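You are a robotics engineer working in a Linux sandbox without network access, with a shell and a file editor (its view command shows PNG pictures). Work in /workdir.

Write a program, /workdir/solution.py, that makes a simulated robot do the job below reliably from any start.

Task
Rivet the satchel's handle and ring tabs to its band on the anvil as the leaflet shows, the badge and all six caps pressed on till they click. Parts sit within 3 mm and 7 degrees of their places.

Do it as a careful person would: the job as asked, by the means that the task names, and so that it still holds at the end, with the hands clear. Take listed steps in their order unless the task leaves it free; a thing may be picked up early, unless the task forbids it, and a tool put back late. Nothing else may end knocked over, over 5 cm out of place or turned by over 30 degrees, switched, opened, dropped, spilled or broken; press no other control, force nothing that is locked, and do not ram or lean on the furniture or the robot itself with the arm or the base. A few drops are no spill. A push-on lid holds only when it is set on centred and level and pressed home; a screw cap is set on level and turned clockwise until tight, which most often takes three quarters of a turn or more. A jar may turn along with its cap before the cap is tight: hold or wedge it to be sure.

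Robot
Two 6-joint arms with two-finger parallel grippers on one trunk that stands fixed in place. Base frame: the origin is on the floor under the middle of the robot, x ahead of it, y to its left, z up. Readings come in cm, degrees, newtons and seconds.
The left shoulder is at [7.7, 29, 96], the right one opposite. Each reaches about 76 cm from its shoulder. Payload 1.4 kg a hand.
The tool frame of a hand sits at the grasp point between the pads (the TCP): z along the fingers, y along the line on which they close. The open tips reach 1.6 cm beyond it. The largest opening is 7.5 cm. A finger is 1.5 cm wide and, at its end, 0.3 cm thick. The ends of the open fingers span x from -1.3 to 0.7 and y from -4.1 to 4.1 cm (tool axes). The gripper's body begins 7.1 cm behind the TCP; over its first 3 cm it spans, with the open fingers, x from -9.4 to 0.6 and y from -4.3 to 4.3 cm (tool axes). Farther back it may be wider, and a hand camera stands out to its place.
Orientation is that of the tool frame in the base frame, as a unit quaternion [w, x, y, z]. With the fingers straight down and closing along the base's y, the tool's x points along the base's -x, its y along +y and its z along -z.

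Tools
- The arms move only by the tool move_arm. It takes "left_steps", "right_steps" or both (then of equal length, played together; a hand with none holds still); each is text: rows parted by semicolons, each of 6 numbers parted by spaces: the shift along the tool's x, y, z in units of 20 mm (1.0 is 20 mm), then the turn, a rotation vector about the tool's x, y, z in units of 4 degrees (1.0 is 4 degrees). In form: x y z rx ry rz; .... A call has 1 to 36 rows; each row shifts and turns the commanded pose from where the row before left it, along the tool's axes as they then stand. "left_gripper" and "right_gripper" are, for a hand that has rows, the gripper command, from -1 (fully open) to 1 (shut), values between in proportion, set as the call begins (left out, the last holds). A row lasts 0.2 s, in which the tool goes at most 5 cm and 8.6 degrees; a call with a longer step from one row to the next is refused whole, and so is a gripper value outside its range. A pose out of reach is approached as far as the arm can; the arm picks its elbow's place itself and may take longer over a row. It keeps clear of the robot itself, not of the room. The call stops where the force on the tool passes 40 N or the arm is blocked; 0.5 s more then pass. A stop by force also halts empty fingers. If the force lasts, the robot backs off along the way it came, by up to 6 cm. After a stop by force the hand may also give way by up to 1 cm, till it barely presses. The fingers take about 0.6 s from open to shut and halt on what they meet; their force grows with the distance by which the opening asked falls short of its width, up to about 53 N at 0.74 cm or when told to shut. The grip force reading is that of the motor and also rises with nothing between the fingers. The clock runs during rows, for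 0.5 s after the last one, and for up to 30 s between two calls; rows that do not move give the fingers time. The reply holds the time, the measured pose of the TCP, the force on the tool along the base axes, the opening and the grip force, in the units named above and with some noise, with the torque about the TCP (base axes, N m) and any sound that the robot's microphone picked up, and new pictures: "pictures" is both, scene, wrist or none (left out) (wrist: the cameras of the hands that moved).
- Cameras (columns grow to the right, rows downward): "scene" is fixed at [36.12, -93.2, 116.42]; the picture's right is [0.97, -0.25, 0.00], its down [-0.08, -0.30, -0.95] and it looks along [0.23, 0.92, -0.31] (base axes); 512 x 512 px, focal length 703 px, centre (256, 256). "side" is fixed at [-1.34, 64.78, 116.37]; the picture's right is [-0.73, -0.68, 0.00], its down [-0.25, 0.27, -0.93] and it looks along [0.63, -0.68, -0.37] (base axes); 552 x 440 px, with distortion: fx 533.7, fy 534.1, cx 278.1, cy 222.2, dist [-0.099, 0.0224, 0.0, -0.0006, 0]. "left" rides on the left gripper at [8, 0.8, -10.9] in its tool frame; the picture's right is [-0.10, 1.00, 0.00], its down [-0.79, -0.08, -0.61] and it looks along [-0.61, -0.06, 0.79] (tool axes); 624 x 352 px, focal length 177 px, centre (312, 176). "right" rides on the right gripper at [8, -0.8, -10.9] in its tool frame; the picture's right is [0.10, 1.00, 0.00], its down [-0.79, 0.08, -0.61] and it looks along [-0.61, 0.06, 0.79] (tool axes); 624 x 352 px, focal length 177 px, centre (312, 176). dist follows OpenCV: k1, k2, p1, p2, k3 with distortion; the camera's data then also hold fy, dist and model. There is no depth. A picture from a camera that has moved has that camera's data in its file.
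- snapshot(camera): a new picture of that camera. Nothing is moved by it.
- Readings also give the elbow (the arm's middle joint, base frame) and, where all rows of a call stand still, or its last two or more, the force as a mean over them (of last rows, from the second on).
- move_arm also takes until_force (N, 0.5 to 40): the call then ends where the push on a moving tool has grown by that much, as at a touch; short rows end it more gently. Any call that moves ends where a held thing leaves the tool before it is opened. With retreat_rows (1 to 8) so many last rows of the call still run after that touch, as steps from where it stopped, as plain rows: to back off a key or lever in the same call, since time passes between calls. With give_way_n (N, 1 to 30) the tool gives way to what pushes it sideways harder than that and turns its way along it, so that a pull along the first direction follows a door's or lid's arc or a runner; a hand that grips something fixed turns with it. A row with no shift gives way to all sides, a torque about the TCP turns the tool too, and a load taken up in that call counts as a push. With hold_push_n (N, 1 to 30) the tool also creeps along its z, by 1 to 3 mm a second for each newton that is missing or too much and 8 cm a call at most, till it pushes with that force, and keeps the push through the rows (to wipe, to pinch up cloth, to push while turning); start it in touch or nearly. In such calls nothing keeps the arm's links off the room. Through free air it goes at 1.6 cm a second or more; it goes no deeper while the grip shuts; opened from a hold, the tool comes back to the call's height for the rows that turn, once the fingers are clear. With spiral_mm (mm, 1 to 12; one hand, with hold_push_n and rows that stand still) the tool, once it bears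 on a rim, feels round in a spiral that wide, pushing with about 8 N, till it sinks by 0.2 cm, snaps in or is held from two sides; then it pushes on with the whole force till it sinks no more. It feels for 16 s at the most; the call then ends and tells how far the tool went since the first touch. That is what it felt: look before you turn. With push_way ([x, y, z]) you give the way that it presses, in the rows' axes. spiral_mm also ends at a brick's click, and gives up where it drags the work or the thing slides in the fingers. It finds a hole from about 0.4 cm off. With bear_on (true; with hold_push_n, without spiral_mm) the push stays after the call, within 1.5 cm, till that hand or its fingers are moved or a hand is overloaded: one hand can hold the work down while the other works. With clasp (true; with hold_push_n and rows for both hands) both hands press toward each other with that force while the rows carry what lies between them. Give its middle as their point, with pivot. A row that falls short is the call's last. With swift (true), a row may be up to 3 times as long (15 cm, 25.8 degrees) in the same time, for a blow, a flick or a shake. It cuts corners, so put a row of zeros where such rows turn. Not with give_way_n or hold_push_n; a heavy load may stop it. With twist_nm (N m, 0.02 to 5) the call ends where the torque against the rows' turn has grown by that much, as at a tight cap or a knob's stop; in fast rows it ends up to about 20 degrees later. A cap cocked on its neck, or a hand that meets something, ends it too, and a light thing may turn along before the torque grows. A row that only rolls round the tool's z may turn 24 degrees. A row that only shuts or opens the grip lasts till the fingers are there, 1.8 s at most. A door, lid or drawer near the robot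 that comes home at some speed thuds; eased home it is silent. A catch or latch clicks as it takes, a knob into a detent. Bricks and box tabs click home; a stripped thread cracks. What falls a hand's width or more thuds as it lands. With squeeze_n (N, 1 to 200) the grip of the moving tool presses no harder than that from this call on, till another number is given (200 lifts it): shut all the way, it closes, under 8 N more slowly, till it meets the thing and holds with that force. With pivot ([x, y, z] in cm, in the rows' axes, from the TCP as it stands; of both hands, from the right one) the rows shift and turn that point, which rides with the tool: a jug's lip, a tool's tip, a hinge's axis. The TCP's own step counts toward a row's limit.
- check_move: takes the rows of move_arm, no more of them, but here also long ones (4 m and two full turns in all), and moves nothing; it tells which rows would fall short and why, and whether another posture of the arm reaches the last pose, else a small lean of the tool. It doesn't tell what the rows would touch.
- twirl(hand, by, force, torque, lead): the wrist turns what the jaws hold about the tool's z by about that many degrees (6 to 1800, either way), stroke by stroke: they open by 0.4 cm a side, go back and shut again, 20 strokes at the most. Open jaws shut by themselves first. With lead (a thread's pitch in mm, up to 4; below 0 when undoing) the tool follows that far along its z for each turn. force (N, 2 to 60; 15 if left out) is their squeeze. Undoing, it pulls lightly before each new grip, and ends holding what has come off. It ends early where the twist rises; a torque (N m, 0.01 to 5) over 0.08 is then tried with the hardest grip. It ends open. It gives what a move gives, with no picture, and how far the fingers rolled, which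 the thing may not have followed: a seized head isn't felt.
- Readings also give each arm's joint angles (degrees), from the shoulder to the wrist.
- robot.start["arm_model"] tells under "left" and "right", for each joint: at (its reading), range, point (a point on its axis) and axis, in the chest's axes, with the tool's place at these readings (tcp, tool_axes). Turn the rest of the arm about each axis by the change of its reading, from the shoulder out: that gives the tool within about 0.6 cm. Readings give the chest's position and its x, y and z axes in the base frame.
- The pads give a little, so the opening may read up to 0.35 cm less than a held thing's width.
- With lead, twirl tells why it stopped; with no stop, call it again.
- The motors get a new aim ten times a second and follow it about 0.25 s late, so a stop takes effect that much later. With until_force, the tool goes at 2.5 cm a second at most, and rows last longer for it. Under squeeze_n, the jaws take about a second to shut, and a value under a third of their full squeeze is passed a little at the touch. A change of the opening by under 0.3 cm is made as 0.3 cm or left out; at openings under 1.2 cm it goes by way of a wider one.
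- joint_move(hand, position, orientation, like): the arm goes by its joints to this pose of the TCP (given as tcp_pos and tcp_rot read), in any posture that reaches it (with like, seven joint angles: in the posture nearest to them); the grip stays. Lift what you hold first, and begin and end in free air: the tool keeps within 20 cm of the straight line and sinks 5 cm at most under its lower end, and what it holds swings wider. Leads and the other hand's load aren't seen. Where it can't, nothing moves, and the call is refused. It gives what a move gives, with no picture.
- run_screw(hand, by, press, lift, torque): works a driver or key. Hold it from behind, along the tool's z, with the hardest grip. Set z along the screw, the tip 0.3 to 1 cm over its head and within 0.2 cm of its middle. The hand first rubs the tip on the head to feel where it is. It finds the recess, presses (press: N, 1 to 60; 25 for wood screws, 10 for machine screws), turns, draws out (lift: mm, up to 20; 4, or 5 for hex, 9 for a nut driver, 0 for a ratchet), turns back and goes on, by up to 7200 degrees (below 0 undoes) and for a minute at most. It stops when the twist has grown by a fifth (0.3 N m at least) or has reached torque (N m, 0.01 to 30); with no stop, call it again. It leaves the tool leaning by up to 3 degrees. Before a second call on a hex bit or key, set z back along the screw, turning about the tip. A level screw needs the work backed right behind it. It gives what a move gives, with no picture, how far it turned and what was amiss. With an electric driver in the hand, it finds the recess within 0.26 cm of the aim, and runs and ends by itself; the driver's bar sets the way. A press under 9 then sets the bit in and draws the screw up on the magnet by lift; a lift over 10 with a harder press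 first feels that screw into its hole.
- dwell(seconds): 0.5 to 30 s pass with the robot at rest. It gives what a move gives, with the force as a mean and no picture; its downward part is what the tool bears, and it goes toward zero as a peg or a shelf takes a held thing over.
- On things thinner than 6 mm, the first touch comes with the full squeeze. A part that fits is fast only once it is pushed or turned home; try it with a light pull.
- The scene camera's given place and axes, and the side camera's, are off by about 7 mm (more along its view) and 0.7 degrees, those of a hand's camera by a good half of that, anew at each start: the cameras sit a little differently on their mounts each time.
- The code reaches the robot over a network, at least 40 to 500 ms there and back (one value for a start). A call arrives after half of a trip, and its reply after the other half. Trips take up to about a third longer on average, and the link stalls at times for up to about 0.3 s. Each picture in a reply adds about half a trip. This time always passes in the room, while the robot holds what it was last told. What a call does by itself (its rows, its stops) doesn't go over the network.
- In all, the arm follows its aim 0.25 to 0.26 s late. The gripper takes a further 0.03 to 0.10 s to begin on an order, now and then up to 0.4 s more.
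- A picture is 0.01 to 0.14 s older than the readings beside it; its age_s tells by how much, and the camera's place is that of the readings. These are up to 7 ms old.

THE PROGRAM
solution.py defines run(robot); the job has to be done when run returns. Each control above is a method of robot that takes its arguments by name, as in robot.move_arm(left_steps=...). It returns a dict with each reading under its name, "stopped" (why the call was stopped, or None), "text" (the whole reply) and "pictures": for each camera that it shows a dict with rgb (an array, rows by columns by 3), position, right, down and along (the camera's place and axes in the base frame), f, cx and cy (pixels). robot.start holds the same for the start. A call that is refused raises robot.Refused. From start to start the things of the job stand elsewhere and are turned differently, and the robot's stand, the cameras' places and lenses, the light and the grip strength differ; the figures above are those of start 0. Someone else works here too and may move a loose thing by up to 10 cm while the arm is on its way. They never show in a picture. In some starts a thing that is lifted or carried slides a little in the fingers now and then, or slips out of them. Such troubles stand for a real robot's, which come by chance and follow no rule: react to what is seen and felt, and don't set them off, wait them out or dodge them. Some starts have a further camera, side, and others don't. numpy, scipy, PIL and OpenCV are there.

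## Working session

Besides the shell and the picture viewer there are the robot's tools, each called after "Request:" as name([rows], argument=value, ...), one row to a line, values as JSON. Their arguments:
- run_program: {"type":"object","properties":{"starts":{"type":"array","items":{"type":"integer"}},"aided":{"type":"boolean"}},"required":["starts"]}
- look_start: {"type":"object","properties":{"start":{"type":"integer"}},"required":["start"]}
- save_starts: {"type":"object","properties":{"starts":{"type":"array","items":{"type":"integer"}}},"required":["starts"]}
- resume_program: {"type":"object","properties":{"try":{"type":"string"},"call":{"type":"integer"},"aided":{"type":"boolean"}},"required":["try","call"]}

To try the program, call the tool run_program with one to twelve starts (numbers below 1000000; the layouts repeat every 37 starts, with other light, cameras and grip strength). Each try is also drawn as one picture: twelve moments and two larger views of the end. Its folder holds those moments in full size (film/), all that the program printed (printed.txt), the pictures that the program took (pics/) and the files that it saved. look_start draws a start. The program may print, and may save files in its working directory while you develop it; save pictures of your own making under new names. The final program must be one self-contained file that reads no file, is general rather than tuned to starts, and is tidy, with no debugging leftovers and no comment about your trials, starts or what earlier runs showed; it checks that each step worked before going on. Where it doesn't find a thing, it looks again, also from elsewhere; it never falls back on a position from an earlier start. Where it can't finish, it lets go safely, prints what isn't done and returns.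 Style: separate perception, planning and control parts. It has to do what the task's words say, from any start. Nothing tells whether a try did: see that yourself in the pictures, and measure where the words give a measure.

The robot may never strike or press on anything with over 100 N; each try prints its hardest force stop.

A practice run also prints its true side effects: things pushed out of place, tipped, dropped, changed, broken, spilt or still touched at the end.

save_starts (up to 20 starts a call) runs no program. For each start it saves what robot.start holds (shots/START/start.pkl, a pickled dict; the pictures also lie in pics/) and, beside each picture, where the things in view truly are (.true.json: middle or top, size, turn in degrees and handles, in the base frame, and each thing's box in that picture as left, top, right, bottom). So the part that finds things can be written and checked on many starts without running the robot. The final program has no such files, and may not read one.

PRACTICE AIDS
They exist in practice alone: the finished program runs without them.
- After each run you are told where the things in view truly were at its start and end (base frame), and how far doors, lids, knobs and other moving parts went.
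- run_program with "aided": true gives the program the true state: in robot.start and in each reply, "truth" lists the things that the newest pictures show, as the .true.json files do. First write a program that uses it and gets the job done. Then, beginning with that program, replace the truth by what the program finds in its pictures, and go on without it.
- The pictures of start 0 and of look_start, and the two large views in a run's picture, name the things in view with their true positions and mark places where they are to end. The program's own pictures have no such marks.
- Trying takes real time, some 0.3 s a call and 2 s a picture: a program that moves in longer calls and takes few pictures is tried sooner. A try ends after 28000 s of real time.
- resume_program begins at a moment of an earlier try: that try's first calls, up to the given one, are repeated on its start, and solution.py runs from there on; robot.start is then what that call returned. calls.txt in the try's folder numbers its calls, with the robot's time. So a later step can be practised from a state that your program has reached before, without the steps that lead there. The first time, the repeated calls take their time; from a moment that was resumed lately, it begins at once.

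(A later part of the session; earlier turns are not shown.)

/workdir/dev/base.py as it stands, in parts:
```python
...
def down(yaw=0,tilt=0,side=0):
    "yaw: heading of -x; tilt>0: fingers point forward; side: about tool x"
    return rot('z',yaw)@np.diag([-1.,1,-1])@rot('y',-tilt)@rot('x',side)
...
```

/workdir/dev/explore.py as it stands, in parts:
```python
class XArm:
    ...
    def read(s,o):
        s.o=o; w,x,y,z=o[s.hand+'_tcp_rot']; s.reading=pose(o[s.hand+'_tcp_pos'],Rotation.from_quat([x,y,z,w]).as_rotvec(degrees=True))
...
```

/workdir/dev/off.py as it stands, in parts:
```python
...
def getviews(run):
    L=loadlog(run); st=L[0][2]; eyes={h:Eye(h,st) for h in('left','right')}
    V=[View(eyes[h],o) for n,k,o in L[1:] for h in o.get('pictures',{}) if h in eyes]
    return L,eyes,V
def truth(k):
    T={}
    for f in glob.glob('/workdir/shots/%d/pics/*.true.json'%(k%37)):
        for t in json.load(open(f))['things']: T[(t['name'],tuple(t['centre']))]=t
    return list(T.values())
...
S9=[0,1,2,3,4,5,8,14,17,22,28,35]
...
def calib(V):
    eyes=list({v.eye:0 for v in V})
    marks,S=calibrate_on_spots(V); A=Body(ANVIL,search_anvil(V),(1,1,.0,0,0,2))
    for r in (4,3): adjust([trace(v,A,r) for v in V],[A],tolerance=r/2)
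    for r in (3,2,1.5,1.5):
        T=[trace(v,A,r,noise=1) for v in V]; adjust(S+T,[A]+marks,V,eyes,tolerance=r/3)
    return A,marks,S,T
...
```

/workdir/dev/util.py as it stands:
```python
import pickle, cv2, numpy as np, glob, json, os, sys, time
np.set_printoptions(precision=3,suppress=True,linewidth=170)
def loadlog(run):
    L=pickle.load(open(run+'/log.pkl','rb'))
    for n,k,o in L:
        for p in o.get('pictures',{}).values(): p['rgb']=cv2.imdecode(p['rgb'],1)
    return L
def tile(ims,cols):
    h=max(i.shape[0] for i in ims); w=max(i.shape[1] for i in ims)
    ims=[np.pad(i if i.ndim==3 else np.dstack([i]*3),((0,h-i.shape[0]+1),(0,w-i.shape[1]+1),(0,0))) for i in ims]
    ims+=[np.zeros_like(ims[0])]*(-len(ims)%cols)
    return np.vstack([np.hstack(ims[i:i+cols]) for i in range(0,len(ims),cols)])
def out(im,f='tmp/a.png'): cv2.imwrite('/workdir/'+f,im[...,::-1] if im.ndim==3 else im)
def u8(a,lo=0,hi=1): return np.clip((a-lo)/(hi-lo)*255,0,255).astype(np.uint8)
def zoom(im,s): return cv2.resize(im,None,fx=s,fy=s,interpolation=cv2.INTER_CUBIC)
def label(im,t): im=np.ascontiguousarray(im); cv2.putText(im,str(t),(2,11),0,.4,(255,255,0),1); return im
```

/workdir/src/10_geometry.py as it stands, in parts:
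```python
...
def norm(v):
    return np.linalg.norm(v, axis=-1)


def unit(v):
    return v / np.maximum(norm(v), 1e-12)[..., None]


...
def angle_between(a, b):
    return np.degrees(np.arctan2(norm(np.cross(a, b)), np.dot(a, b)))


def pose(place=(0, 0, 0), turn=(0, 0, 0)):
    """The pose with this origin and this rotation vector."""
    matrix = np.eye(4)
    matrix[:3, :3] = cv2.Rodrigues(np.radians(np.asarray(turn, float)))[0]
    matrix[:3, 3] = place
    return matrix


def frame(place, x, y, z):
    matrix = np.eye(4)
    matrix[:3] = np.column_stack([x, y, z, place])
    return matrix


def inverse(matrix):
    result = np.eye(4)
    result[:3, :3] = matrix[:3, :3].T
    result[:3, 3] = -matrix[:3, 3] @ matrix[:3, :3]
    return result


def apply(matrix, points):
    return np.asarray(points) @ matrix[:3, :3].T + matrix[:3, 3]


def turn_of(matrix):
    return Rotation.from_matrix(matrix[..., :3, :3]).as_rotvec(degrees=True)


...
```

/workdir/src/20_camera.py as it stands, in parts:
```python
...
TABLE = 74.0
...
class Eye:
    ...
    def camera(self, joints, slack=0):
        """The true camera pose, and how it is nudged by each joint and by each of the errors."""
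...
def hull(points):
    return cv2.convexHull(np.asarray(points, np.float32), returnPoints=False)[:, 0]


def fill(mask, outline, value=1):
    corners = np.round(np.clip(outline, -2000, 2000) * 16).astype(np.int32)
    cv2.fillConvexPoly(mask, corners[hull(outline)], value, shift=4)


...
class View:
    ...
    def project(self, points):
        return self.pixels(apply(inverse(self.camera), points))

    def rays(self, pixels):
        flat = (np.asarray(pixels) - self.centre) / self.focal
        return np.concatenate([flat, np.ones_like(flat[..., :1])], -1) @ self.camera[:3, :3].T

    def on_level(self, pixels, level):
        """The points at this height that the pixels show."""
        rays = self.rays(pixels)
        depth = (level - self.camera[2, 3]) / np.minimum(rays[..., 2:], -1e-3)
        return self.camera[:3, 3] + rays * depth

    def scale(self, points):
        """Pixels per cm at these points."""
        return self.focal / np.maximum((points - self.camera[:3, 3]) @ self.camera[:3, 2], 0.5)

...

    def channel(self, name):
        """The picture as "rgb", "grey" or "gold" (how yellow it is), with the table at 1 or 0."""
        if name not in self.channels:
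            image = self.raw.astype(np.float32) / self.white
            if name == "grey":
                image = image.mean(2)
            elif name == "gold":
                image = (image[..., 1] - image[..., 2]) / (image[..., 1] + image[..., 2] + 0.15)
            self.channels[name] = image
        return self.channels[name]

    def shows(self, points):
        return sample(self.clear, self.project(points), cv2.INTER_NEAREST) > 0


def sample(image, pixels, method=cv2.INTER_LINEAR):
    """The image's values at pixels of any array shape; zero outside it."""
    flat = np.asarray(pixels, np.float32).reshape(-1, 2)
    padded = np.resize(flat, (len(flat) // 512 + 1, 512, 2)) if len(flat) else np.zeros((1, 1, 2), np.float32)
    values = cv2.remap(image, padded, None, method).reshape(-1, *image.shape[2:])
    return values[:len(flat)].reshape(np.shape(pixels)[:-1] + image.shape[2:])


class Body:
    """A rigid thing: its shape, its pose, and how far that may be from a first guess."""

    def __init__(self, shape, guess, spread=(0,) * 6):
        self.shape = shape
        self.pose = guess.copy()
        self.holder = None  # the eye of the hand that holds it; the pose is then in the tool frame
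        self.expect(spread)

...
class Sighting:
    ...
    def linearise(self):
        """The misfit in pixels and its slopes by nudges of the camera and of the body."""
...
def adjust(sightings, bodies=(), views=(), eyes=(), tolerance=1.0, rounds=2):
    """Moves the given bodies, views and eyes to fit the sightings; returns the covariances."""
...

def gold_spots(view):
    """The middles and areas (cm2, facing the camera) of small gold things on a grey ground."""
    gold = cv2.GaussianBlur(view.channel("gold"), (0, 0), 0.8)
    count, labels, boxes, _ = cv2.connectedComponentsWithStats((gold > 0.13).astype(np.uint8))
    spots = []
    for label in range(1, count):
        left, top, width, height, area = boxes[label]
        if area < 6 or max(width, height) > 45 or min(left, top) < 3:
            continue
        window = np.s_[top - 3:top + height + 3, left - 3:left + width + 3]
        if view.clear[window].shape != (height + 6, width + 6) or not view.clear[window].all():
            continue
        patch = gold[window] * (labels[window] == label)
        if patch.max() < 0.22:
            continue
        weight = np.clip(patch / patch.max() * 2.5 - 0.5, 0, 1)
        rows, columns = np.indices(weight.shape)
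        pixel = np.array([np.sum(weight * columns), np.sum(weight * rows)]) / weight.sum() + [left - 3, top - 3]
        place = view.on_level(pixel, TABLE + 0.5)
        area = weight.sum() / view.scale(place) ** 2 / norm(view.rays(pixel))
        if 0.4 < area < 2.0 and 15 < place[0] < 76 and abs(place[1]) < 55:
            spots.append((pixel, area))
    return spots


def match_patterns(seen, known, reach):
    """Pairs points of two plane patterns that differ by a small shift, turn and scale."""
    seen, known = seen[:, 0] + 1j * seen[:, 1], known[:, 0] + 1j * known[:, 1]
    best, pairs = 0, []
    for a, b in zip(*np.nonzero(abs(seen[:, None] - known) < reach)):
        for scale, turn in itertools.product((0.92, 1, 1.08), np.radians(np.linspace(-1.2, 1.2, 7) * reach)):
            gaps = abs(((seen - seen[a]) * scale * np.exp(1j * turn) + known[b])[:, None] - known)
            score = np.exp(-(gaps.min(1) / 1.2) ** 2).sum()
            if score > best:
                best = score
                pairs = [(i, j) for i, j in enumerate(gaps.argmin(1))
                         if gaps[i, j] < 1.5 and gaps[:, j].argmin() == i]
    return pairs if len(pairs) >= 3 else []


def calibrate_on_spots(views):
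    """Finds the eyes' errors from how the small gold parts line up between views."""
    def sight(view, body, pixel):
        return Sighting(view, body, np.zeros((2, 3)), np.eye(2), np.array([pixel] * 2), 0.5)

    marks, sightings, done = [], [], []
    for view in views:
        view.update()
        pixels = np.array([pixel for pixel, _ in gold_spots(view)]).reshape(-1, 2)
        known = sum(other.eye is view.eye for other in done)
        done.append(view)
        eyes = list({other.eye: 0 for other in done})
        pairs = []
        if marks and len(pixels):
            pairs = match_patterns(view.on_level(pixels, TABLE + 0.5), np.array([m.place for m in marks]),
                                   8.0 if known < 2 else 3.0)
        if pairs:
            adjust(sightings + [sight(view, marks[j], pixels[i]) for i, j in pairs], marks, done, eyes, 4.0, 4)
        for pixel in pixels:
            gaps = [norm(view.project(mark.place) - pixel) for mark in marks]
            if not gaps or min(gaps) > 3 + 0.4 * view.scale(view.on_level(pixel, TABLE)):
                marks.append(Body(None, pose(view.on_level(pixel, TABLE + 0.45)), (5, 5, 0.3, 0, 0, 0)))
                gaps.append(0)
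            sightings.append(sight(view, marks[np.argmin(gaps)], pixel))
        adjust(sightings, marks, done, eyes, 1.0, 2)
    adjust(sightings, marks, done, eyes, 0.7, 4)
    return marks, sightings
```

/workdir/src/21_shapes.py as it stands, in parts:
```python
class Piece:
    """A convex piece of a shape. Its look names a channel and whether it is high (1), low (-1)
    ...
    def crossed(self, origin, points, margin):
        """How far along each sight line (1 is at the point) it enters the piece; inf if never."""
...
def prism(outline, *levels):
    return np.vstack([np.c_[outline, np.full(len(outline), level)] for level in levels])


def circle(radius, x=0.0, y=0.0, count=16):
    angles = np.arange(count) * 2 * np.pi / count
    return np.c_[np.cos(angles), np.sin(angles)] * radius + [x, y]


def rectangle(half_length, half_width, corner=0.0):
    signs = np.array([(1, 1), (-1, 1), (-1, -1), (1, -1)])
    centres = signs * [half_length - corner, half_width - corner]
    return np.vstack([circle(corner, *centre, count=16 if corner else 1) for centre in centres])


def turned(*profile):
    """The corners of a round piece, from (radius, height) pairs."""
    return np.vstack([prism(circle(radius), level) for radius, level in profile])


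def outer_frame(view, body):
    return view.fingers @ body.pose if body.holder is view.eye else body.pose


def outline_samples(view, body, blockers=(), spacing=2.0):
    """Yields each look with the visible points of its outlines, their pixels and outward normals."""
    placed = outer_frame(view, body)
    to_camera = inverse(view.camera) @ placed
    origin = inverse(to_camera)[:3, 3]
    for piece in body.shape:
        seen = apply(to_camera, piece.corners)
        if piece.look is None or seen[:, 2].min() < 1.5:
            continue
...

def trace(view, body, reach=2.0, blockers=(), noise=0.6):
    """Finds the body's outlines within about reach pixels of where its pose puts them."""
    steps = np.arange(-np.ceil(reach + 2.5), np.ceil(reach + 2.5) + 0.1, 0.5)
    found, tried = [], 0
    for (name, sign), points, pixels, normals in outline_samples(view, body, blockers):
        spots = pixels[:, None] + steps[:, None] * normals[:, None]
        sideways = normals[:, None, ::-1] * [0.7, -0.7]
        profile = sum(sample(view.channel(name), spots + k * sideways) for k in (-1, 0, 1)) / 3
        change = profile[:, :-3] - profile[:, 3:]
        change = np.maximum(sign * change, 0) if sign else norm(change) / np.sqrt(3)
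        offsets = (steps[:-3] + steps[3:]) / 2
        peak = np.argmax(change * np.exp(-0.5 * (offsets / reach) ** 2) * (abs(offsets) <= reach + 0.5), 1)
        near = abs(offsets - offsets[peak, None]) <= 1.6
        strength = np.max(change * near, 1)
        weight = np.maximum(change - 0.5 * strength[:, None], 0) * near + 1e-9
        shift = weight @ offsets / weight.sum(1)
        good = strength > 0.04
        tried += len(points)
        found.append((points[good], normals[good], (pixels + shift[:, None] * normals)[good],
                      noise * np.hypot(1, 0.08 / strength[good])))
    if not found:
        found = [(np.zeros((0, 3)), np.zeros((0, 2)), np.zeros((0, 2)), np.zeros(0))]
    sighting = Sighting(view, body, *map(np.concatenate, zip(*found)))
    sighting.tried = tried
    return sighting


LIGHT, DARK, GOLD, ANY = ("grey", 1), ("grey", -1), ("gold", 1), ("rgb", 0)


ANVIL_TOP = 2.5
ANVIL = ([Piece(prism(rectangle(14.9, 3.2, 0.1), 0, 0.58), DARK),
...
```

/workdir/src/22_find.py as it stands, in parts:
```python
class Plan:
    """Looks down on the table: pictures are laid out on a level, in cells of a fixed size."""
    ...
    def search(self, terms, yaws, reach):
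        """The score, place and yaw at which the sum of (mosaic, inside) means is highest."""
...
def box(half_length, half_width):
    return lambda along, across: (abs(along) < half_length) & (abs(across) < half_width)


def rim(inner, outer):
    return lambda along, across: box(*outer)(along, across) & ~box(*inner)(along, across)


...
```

View /workdir/tmp/a.png

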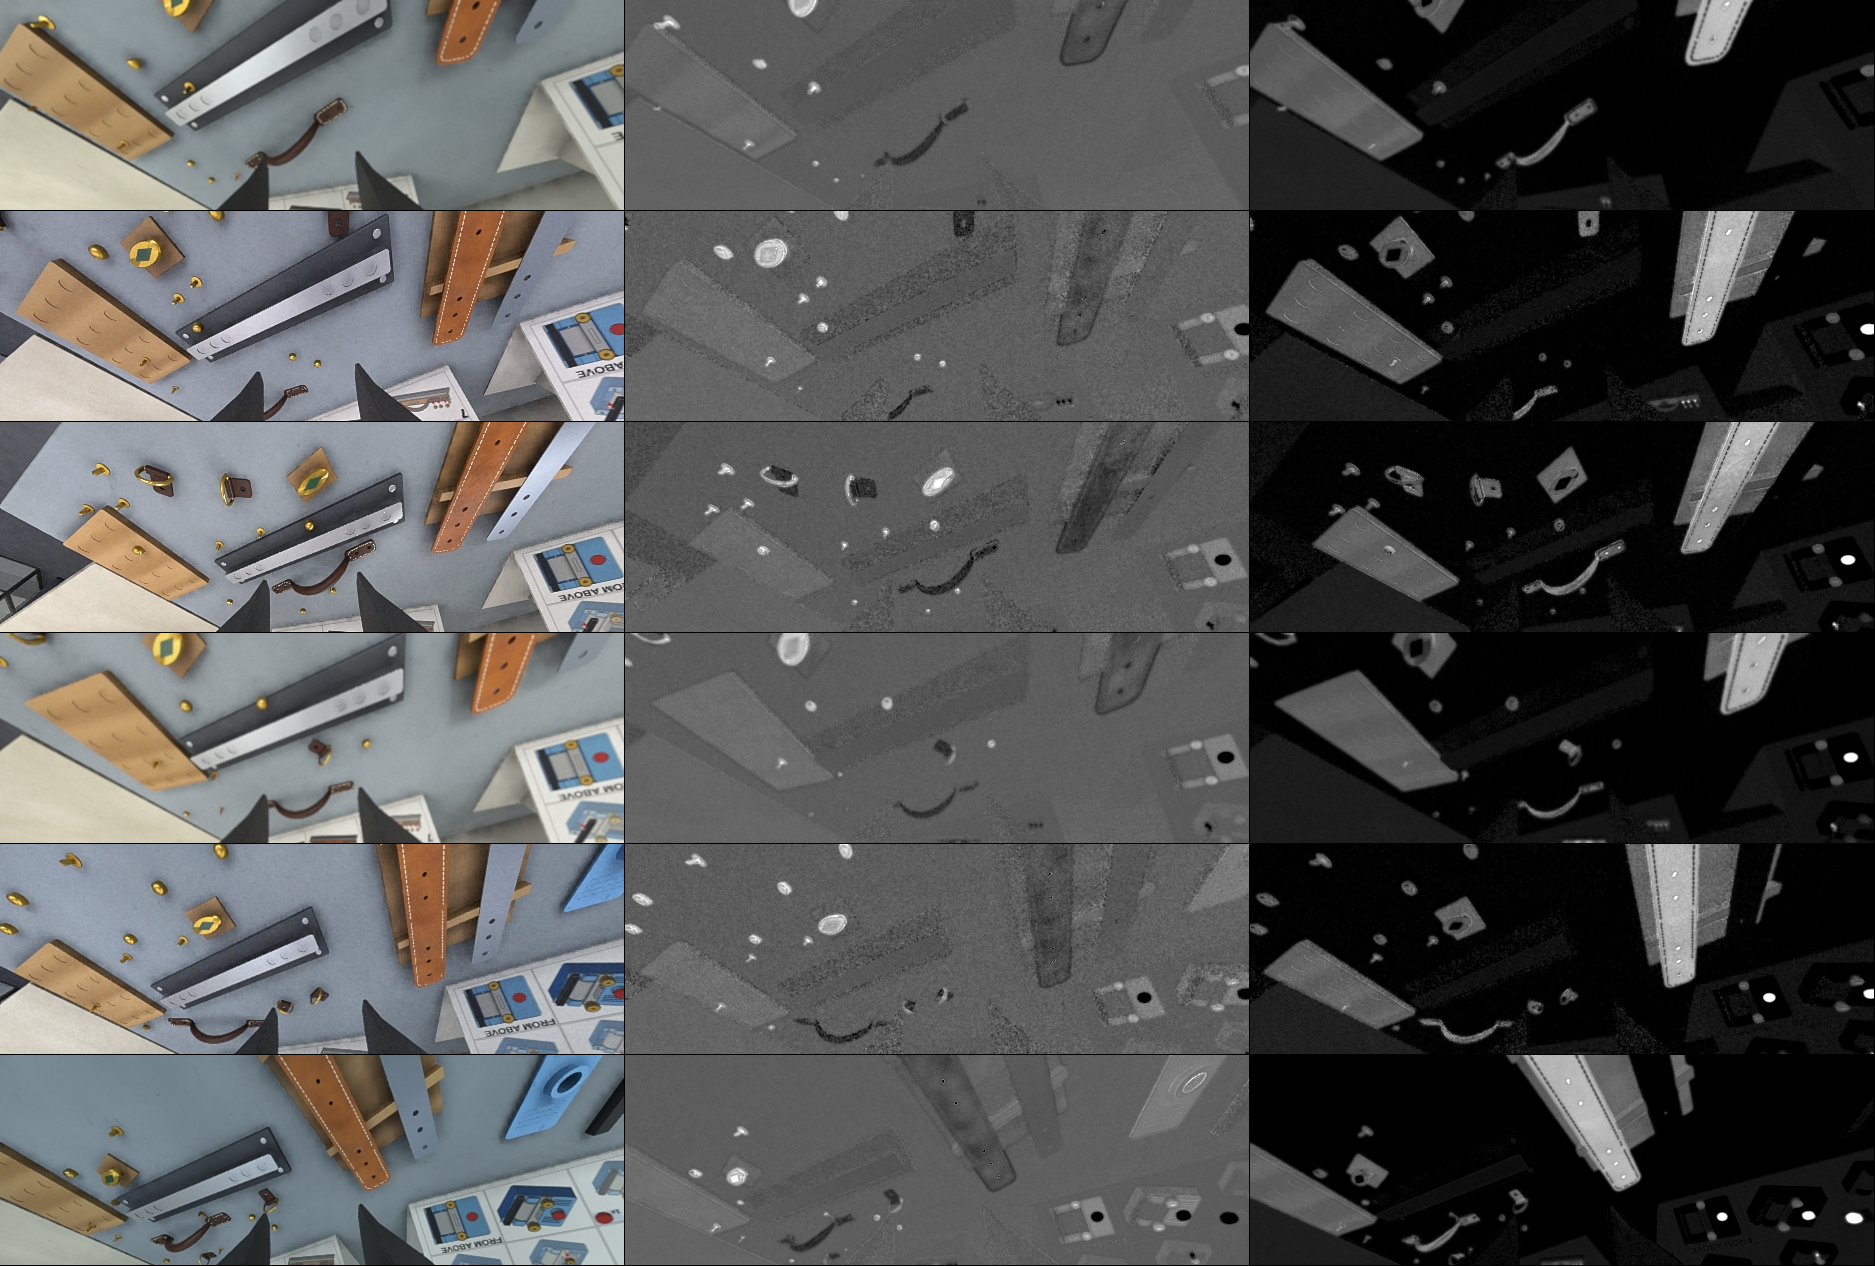

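```bash
cd /workdir; python - <<'E'
s=open('src/20_camera.py').read()
a=s.index("    def channel(self, name):"); b=s.index("    def shows(")
s=s[:a]+'''    def channel(self, name):
        """The picture as "rgb", "grey", "red" or "gold"; the table is 1 or 0, brown is below 0."""
        if name not in self.channels:
            image = self.raw.astype(np.float32) / self.white
            red, green, blue = image.transpose(2, 0, 1)
            if name == "grey":
                image = (red + green + blue) / 3
            elif name == "red":
                image = (red - green) / (red + green + 0.15)
            elif name == "gold":
                image = 2 * ((green - blue) / (green + blue + 0.15) - 1.2 * self.channel("red"))
            self.channels[name] = image
        return self.channels[name]

'''+s[b:]
a=s.index("def gold_spots"); b=s.index("def match_patterns")
s=s[:a]+'''def gold_spots(view):
    """The middles of the gold patches that are about as big as a post or a cap."""
    gold = cv2.GaussianBlur(view.channel("gold"), (0, 0), 0.9)
    count, labels, boxes, _ = cv2.connectedComponentsWithStats((gold > 0.14).astype(np.uint8))
    spots = []
    for label in range(1, count):
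        left, top, width, height, area = boxes[label]
        if area < 5 or max(width, height) > 60 or min(left, top) < 2:
            continue
        window = np.s_[top - 2:top + height + 2, left - 2:left + width + 2]
        if view.clear[window].shape != (height + 4, width + 4) or not view.clear[window].all():
            continue
        patch = gold[window] * (labels[window] == label)
        weight = np.clip(patch / patch.max() * 2.5 - 0.5, 0, 1)
        rows, columns = np.indices(weight.shape)
        pixel = np.array([np.sum(weight * columns), np.sum(weight * rows)]) / weight.sum()
        pixel += [left - 2, top - 2]
        place = view.on_level(pixel, TABLE + 0.5)
        area = weight.sum() / view.scale(place) ** 2 / norm(view.rays(pixel))
        if patch.max() > 0.2 and 0.35 < area < 2.0 and 12 < place[0] < 82 and abs(place[1]) < 60:
            spots.append(pixel)
    return np.reshape(spots, (-1, 2))


'''+s[b:]
s=s.replace("np.array([pixel for pixel, _ in gold_spots(view)]).reshape(-1, 2)","gold_spots(view)")
s=s.replace('''    def __init__(self, shape, guess, spread=(0,) * 6):
        self.shape = shape
''','''    def __init__(self, shape, guess, spread=(0,) * 6):
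        self.shape = shape
''')
open('src/20_camera.py','w').write(s)

s=open('src/21_shapes.py').read()
s=s[:s.index("ANVIL_TOP = ")]+'''class Shape:
    """The convex pieces of a kind of thing, in its own frame."""

    def __init__(self, name, pieces):
        self.name, self.pieces = name, pieces
        self.solids = [piece for piece in pieces if piece.planes is not None]
        self.corners = np.vstack([piece.corners for piece in pieces])
        self.middle = (self.corners.min(0) + self.corners.max(0)) / 2
        self.radius = norm(self.corners - self.middle).max()


ANVIL_PLATE, ANVIL_TOP, BLOCK_TOP = 0.8, 2.5, 1.2
ANVIL = Shape("anvil", [
    Piece(prism(rectangle(14.9, 3.2, 0.1), 0, 0.58), DARK),
    Piece(prism(rectangle(14.1, 1.12), 0.58, ANVIL_TOP)),
    Piece(prism(rectangle(14.1, 1.12, 0.15), ANVIL_TOP), LIGHT, solid=False),
    *(Piece(prism(circle(0.36, x, y), 0.86), LIGHT, solid=False) for x in (-13.6, 13.6) for y in (-2.2, 2.2))])
BLOCK = Shape("rivet block", [Piece(prism(rectangle(6, 8, 0.2), 0, BLOCK_TOP), RED)])
POST = Shape("post", [Piece(turned((0.54, 0), (0.54, 0.14)), GOLD),
                      Piece(turned((0.2, 0.05), (0.2, 1.3), (0.11, 1.52)), GOLD)])
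CAP = Shape("cap", [Piece(turned((0.59, 0), (0.59, 0.62), (0.5, 0.8), (0.3, 0.91), (0.05, 0.95)), GOLD)])
'''
s=s.replace('LIGHT, DARK, GOLD, ANY = ("grey", 1), ("grey", -1), ("gold", 1), ("rgb", 0)','LIGHT, DARK, GOLD, RED, ANY = ("grey", 1), ("grey", -1), ("gold", 1), ("red", 1), ("rgb", 0)')
a=s.index("def outline_samples"); b=s.index("def trace(")
s=s[:a]+'''def hidden(view, points, blockers, margin=0.0):
    """Which of the points lie behind one of the bodies."""
    result, origin = np.zeros(len(points), bool), view.camera[:3, 3]
    for blocker in blockers:
        if blocker.holder in (None, view.eye):
            inward = inverse(outer_frame(view, blocker))
            start, ends = apply(inward, origin), apply(inward, points)
            miss = norm(np.cross(unit(ends - start), blocker.shape.middle - start))
            if miss.min() < blocker.shape.radius + margin:
                for piece in blocker.shape.solids:
                    result |= piece.crossed(start, ends, margin) < 1
    return result


def outline_samples(view, body, blockers=(), spacing=2.0):
    """Yields each look with the visible points of its outlines, their pixels and outward normals."""
    placed = outer_frame(view, body)
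    to_camera = inverse(view.camera) @ placed
    origin = inverse(to_camera)[:3, 3]
    margin = 1.0 / view.scale(placed[:3, 3])
    blockers = [blocker for blocker in blockers if blocker is not body]
    for piece in body.shape.pieces:
        seen = apply(to_camera, piece.corners)
        if piece.look is None or seen[:, 2].min() < 1.5:
            continue
        order = hull(view.pixels(seen))
        corners, seen = piece.corners[order], seen[order]
        sides = np.roll(view.pixels(seen), -1, 0) - view.pixels(seen)
        lengths = np.maximum(norm(sides), 1e-6)
        count = int(np.clip(lengths.sum() / spacing, 10, 700))
        run = (np.arange(count) + 0.5) / count * lengths.sum()
        side = np.searchsorted(np.cumsum(lengths), run)
        after = (side + 1) % len(corners)
        share = 1 - (np.cumsum(lengths)[side] - run) / lengths[side]
        share = share * seen[side, 2] / (share * seen[side, 2] + (1 - share) * seen[after, 2])
        points = corners[side] + share[:, None] * (corners[after] - corners[side])
        normals = unit(sides[side])[:, ::-1] * [1, -1]
        pixels = view.pixels(apply(to_camera, points))
        keep = np.all([sample(view.clear, pixels + step * normals, cv2.INTER_NEAREST) for step in (-2, 2)], 0)
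        for other in body.shape.solids:
            if other is not piece and keep.any():
                if other.look == piece.look and piece.planes is not None:
                    keep &= np.isinf(other.crossed(origin, points, 0.5 * margin))
                else:
                    keep &= other.crossed(origin, points, -0.02) > 0.995
        if keep.any():
            nearer = points + 0.4 * unit(origin - points)
            keep &= ~hidden(view, apply(placed, nearer), blockers, min(margin, 0.12))
        if keep.any():
            yield piece.look, points[keep], pixels[keep], normals[keep]


'''+s[b:]
open('src/21_shapes.py','w').write(s)
E
cat >> src/22_find.py <<'E'


def refine(body, views, blockers=(), reaches=(3, 2, 1.5)):
    """Fits the body's pose to its outlines; returns the share of them that was found in place."""
    for reach in reaches:
        sightings = [trace(view, body, reach, blockers) for view in views]
        body.covariance = adjust(sightings, [body], tolerance=reach / 2.5)[body]
    found = sum(np.sum(abs(sighting.linearise()[0]) < 1) for sighting in sightings)
    return found / max(sum(sighting.tried for sighting in sightings), 8)


def best_views(views, place, blockers, count, radius=0.55):
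    """The views that show most of a small thing at this place, and largest."""
    probes = place + radius * np.array([X, -X, Y, -Y, Z, 0 * Z])
    merits = [np.mean(view.shows(probes) & ~hidden(view, probes, blockers)) ** 3 * view.scale(place)
              if view.shows(place) else 0 for view in views]
    return [views[i] for i in np.argsort(merits)[::-1][:count] if merits[i] > 0.3 * max(merits)]


def gold_match(body, views):
    """How well a gold body's silhouette explains the gold round it, from 1 down."""
    misfit = total = 1e-6
    bores = []
    for view in views:
        middle = apply(body.pose, body.shape.middle)
        half = int(1.25 * view.scale(middle) * norm(view.rays(view.project(middle))) + 3)
        corner = np.round(view.project(middle)) - half
        drawn = np.zeros((8 * half, 8 * half), np.uint8)
        for piece in body.shape.solids:
            fill(drawn, (view.project(apply(body.pose, piece.corners)) - corner + 0.5) * 4 - 0.5, 255)
        drawn = cv2.resize(drawn.astype(np.float32) / 255, None, None, 0.25, 0.25, cv2.INTER_AREA)
        drawn = cv2.GaussianBlur(drawn, (0, 0), 0.8)
        pixels = np.dstack(np.meshgrid(*[np.arange(2 * half)] * 2)) + corner
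        usable = sample(view.clear, pixels) * (cv2.dilate(drawn, np.ones((5, 5))) > 0.02)
        gold = np.clip((sample(view.channel("gold"), pixels) - 0.05) / 0.38, 0, 1)
        misfit, total = misfit + np.sum(usable * (gold - drawn) ** 2), total + np.sum(usable * drawn ** 2)
        if body.shape is CAP and unit(view.camera[:3, 3] - body.place) @ body.pose[:3, 2] < -0.4:
            face = apply(body.pose, np.vstack([prism(circle(0.44), 0), prism(circle(0.06), 0)]))
            ring, bore = sample(view.channel("grey"), view.project(face)).reshape(2, -1).mean(1)
            bores.append(0.4 * ((ring - bore) / max(ring, 0.1) - 0.12))
    return 1 - misfit / total + np.sum(bores) / len(views)


# Each way that a post or cap can rest: the turn of its axis from upright, the height of its
# origin, and the point of its axis that looks like its middle.
RESTS = [(POST, 0, 0.0, 0.45), (POST, 106, 0.53, 0.5), (CAP, 0, 0.0, 0.45), (CAP, 90, 0.6, 0.45),
         (CAP, 180, 0.95, 0.45)]


def identify(place, level, views, blockers, rests=RESTS):
    """The post or cap, resting on this level, that best explains the gold at this place."""
    best = (-np.inf, None)
    for shape, tilt, height, middle in rests:
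        options = []
        for yaw in np.arange(0, 360, 22.5) if tilt % 180 else [0]:
            guess = pose(turn=yaw * Z) @ pose(turn=tilt * Y)
            guess[:3, 3] = *(place - middle * guess[:3, 2])[:2], level + height
            options.append(Body(shape, guess, (1, 1, 0.03, 0, 0, 20 * (tilt % 180 > 0))))
        body = max(options, key=lambda option: gold_match(option, views))
        refine(body, views, blockers, (2, 1.5, 1.5))
        best = max(best, (gold_match(body, views) - 0.015 * (tilt > 0), body), key=lambda pair: pair[0])
    return best


def level_at(place, supports):
    """The height of the top of whatever lies under this place."""
    level = TABLE
    for body in supports:
        inward = inverse(body.pose)
        for piece in body.shape.solids:
            start, end = apply(inward, [(*place[:2], TABLE + 10), (*place[:2], TABLE)])
            level = max(level, TABLE + 10 * (1 - piece.crossed(start, end[None], 0)[0]))
    return TABLE + ANVIL_PLATE if abs(level - TABLE - 0.58) < 0.05 else level


def find_rivets(views, supports, blockers, known=()):
    """All posts and caps that the views show, besides the known ones."""
    spots = [(view, pixel) for view in views for pixel in gold_spots(view)]
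    spots.sort(key=lambda spot: -spot[0].scale(spot[0].on_level(spot[1], TABLE)))
    found, tried = [], [apply(body.pose, body.shape.middle) for body in known]
    for view, pixel in spots:
        if any(norm(view.project(place) - pixel) < 0.7 * view.scale(place) for place in tried):
            continue
        best = (0.17, None, None, None)
        for level in TABLE + np.array([0, ANVIL_PLATE, BLOCK_TOP, ANVIL_TOP]):
            place = view.on_level(pixel, level + 0.45)
            if abs(level_at(place, supports) - level) < 0.2:
                seeing = best_views(views, place, blockers, 6)
                golds = [sample(other.channel("gold"), other.project(place)) for other in seeing]
                if len(seeing) > 1 and np.percentile(golds, 30) > best[0]:
                    best = (np.percentile(golds, 30), place, level, seeing)
        _, place, level, seeing = best
        if place is not None:
            place = triangulate(seeing, place)
            tried.append(place)
            score, body = identify(place, level, seeing, blockers)
            if score > 0.6 and all(norm(body.place - other.place) > 0.7 for other in (*found, *known)):
                body.score = score
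                found.append(body)
    return found


def triangulate(views, place):
    """Moves a place on its level to the middle of the gold that the views show round it."""
    ticks = np.linspace(-0.8, 0.8, 17)
    around = np.dstack([*np.meshgrid(ticks, ticks), np.zeros((17, 17))]).reshape(-1, 3)
    for _ in range(2):
        gold = np.mean([np.clip(sample(view.channel("gold"), view.project(place + around)), 0, 0.4)
                        for view in views], 0)
        weight = np.maximum(gold - 0.5 * gold.max(), 0) + 1e-9
        place = place + weight @ around / weight.sum()
    return place


def search_block(views, anvil):
    """The wooden block's pose; it is looked for near the anvil."""
    def wood(view):
        return np.clip(1 - abs(view.channel("red") - 0.13) / 0.1, 0, 1)

    plan = Plan(0.4, anvil.place[:2] - 40, anvil.place[:2] + 40)
    mosaic = plan.mosaic(views, TABLE + BLOCK_TOP, wood)
    _, place, yaw = plan.search([(mosaic, box(5.8, 7.8)), (-mosaic, rim((6.3, 8.3), (8, 10)))],
                                np.arange(0, 180, 3), 13)
    return pose((*place, TABLE), yaw * Z)
E
cat > tmp/t.py <<'E'
exec(open('/workdir/dev/off.py').read())
D=[]
for k in S9:
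    L,eyes,V=getviews('runs/009_start%d'%k); t=time.time()
    A,marks,S,T=calib(V); B=Body(BLOCK,search_block(V,A),(1,1,0,0,0,3)); q=refine(B,V,[A])
    R=find_rivets(V,[A,B],[A,B])
    print(k,'t%.1f'%(time.time()-t),'block',(B.place-A.place)[:2].round(2),turn_of(B.pose)[2].round(1),'%.2f'%q)
    Tr=[t for t in truth(k) if 'rivet' in t['name'] and 'block' not in t['name']]; P=np.array([t['centre'] for t in Tr]); G=np.array([apply(r.pose,r.shape.middle) for r in R])
    off=np.median([G[norm(G-p).argmin()]-p for p in P],0); off[2]=0; s=''
    for r,g in zip(R,G):
        i=norm(P+off-g).argmin(); tl=angle_between(r.pose[:3,2],Z)
        if norm(P[i]+off-g)>1: s+=' extra %s(%d,%d,%.1f)T%d %.2f'%(r.shape.name,*g,tl,r.score)
        elif r.shape.name not in Tr[i]['name'] or abs(tl-Tr[i]['tilt'])>20: s+=' WRONG %s T%d %.2f vs %s T%d'%(r.shape.name,tl,r.score,Tr[i]['name'],Tr[i]['tilt'])
    for t,p in zip(Tr,P):
        if norm(G-p-off).min()>1: s+=' MISSED %s %s T%d'%(t['name'],p,t['tilt'])
    print('   ',len(R),np.sort([r.score for r in R]).round(2).tolist(),s)
    for v in V: v.channels={}
E
python tmp/t.py
```

```text
0 t4.6 block [ -5.5  -24.55] 90.2 0.49
    11 [0.61, 0.69, 0.69, 0.77, 0.82, 0.83, 0.85, 0.88, 0.88, 0.88, 0.9]  extra cap(35,-17,74.5)T0 0.90 WRONG cap T90 0.88 vs rivet cap T0 WRONG cap T0 0.85 vs rivet cap T90 WRONG cap T90 0.88 vs rivet cap T0 MISSED rivet post [ 56.7 -24.3  74.4] T105
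1 t4.5 block [ -5.49 -24.73] 89.9 0.65
    11 [0.7, 0.76, 0.77, 0.82, 0.83, 0.84, 0.86, 0.86, 0.88, 0.89, 0.96]  WRONG cap T90 0.86 vs rivet cap T0 WRONG cap T90 0.89 vs rivet cap T0 WRONG post T0 0.84 vs rivet cap T0 WRONG post T0 0.76 vs rivet cap T0 extra post(27,1,74.8)T0 0.86 MISSED rivet post [57.  -7.9 74.8] T0
2 t4.5 block [ -4.97 -23.88] 90.7 0.81
    10 [0.66, 0.71, 0.81, 0.83, 0.88, 0.89, 0.89, 0.9, 0.91, 0.91]  WRONG post T0 0.90 vs rivet cap T0 WRONG cap T90 0.91 vs rivet cap T0 extra cap(48,-14,75.7)T0 0.89 WRONG post T106 0.71 vs rivet cap T0 MISSED rivet post [57.7 -5.7 74.8] T0 MISSED rivet post [ 56.4 -12.5  74.8] T0
3 t4.5 block [ -6.02 -23.23] 94.3 0.75
    11 [0.72, 0.75, 0.8, 0.81, 0.81, 0.83, 0.88, 0.89, 0.89, 0.91, 0.93]  extra post(36,9,74.8)T0 0.89 WRONG cap T90 0.89 vs rivet cap T0 WRONG post T0 0.81 vs rivet cap T0 MISSED rivet post [ 52.8 -17.9  74.8] T0
4 t5.5 block [ -5.39 -24.79] 90.1 0.62
    11 [0.73, 0.79, 0.8, 0.86, 0.87, 0.87, 0.91, 0.91, 0.93, 0.94, 0.94]  extra cap(36,-2,74.4)T0 0.94 MISSED rivet post [ 50.6 -26.6  74.8] T0
5 t4.7 block [ -5.46 -24.69] 90.2 0.67
    12 [0.65, 0.69, 0.7, 0.72, 0.75, 0.78, 0.8, 0.84, 0.88, 0.9, 0.91, 0.93]  extra cap(37,4,74.6)T89 0.93 WRONG cap T89 0.90 vs rivet cap T0 WRONG post T106 0.84 vs rivet cap T0 WRONG cap T89 0.91 vs rivet cap T0
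8 t4.8 block [ -4.57 -24.05] 91.0 0.58
    12 [0.61, 0.66, 0.68, 0.72, 0.77, 0.79, 0.79, 0.88, 0.91, 0.93, 0.95, 1.02]  WRONG post T0 0.93 vs rivet cap T0 WRONG cap T90 0.88 vs rivet cap T0 extra cap(29,-8,75.7)T0 0.95 WRONG post T0 0.79 vs rivet cap T0 WRONG post T0 0.79 vs rivet cap T0
14 t4.4 block [ -7.8  -25.72] 91.1 0.64
    11 [0.69, 0.73, 0.73, 0.76, 0.77, 0.78, 0.78, 0.8, 0.81, 0.86, 0.9]  WRONG post T106 0.73 vs rivet cap T0 WRONG post T0 0.78 vs rivet cap T0 extra post(69,0,74.7)T0 0.69 MISSED rivet cap [65.8  9.5 74.5] T0
17 t4.8 block [ -4.49 -21.19] 83.1 0.60
    10 [0.74, 0.79, 0.82, 0.83, 0.83, 0.85, 0.87, 0.87, 0.91, 0.93]  extra cap(44,7,75.2)T0 0.93 WRONG post T0 0.83 vs rivet cap T0 WRONG post T0 0.74 vs rivet cap T0 MISSED rivet post [ 59.8 -12.8  74.8] T0 MISSED rivet post [51.5 -6.4 74.8] T0
22 t5.3 block [ -5.42 -24.57] 90.0 0.53
    12 [0.75, 0.78, 0.78, 0.82, 0.82, 0.88, 0.89, 0.9, 0.91, 0.91, 0.91, 1.11]  extra cap(35,-1,74.5)T0 0.91 WRONG post T0 0.89 vs rivet cap T0
28 t4.2 block [ -5.55 -24.7 ] 90.5 0.58
    9 [0.71, 0.71, 0.73, 0.75, 0.77, 0.87, 0.87, 0.89, 0.9]  WRONG cap T90 0.87 vs rivet cap T0 WRONG cap T90 0.89 vs rivet cap T0 WRONG post T0 0.90 vs rivet cap T0 extra cap(36,-10,74.6)T90 0.87 WRONG post T0 0.75 vs rivet cap T0 WRONG post T0 0.71 vs rivet cap T0 MISSED rivet post [ 64.1 -16.1  74.8] T0 MISSED rivet post [ 60.7 -31.7  74.8] T0 MISSED rivet post [ 61.5 -22.1  74.8] T0
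35 t4.2 block [ -7.01 -24.46] 88.7 0.51
    10 [0.62, 0.68, 0.69, 0.72, 0.74, 0.76, 0.81, 0.83, 0.85, 0.92]  WRONG cap T89 0.85 vs rivet cap T0 WRONG post T0 0.81 vs rivet cap T0 WRONG post T0 0.76 vs rivet cap T0 extra post(38,-21,74.8)T0 0.83 WRONG post T0 0.68 vs rivet cap T0 WRONG post T0 0.72 vs rivet cap T0 MISSED rivet post [ 53.  -10.7  74.4] T106 MISSED rivet post [ 63.4 -16.5  74.8] T0
```

```bash
cd /workdir; ls; ls src dev tmp runs | head -100
```

```text
dev
pics
runs
shots
solution.py
src
start0
tmp
dev:
base.py
cal.py
dims.py
explore.py
harness.py
kin.py
mont.py
off.py
rect.py
sfm.py
survey1.py
util.py

runs:
003_start8
004_start0
005_start0
006_start0
006_start5
007_start0
008_start5
009_start0
009_start1
009_start14
009_start17
009_start2
009_start22
009_start28
009_start3
009_start35
009_start4
009_start5
009_start8

src:
10_geometry.py
20_camera.py
21_shapes.py
22_find.py

tmp:
D.pkl
D0.pkl
a.png
an.py
b.png
drift.py
lay.py
lay.txt
lay2.py
m0.png
m1.png
m2.png
m3.png
t.py
t2.py
```

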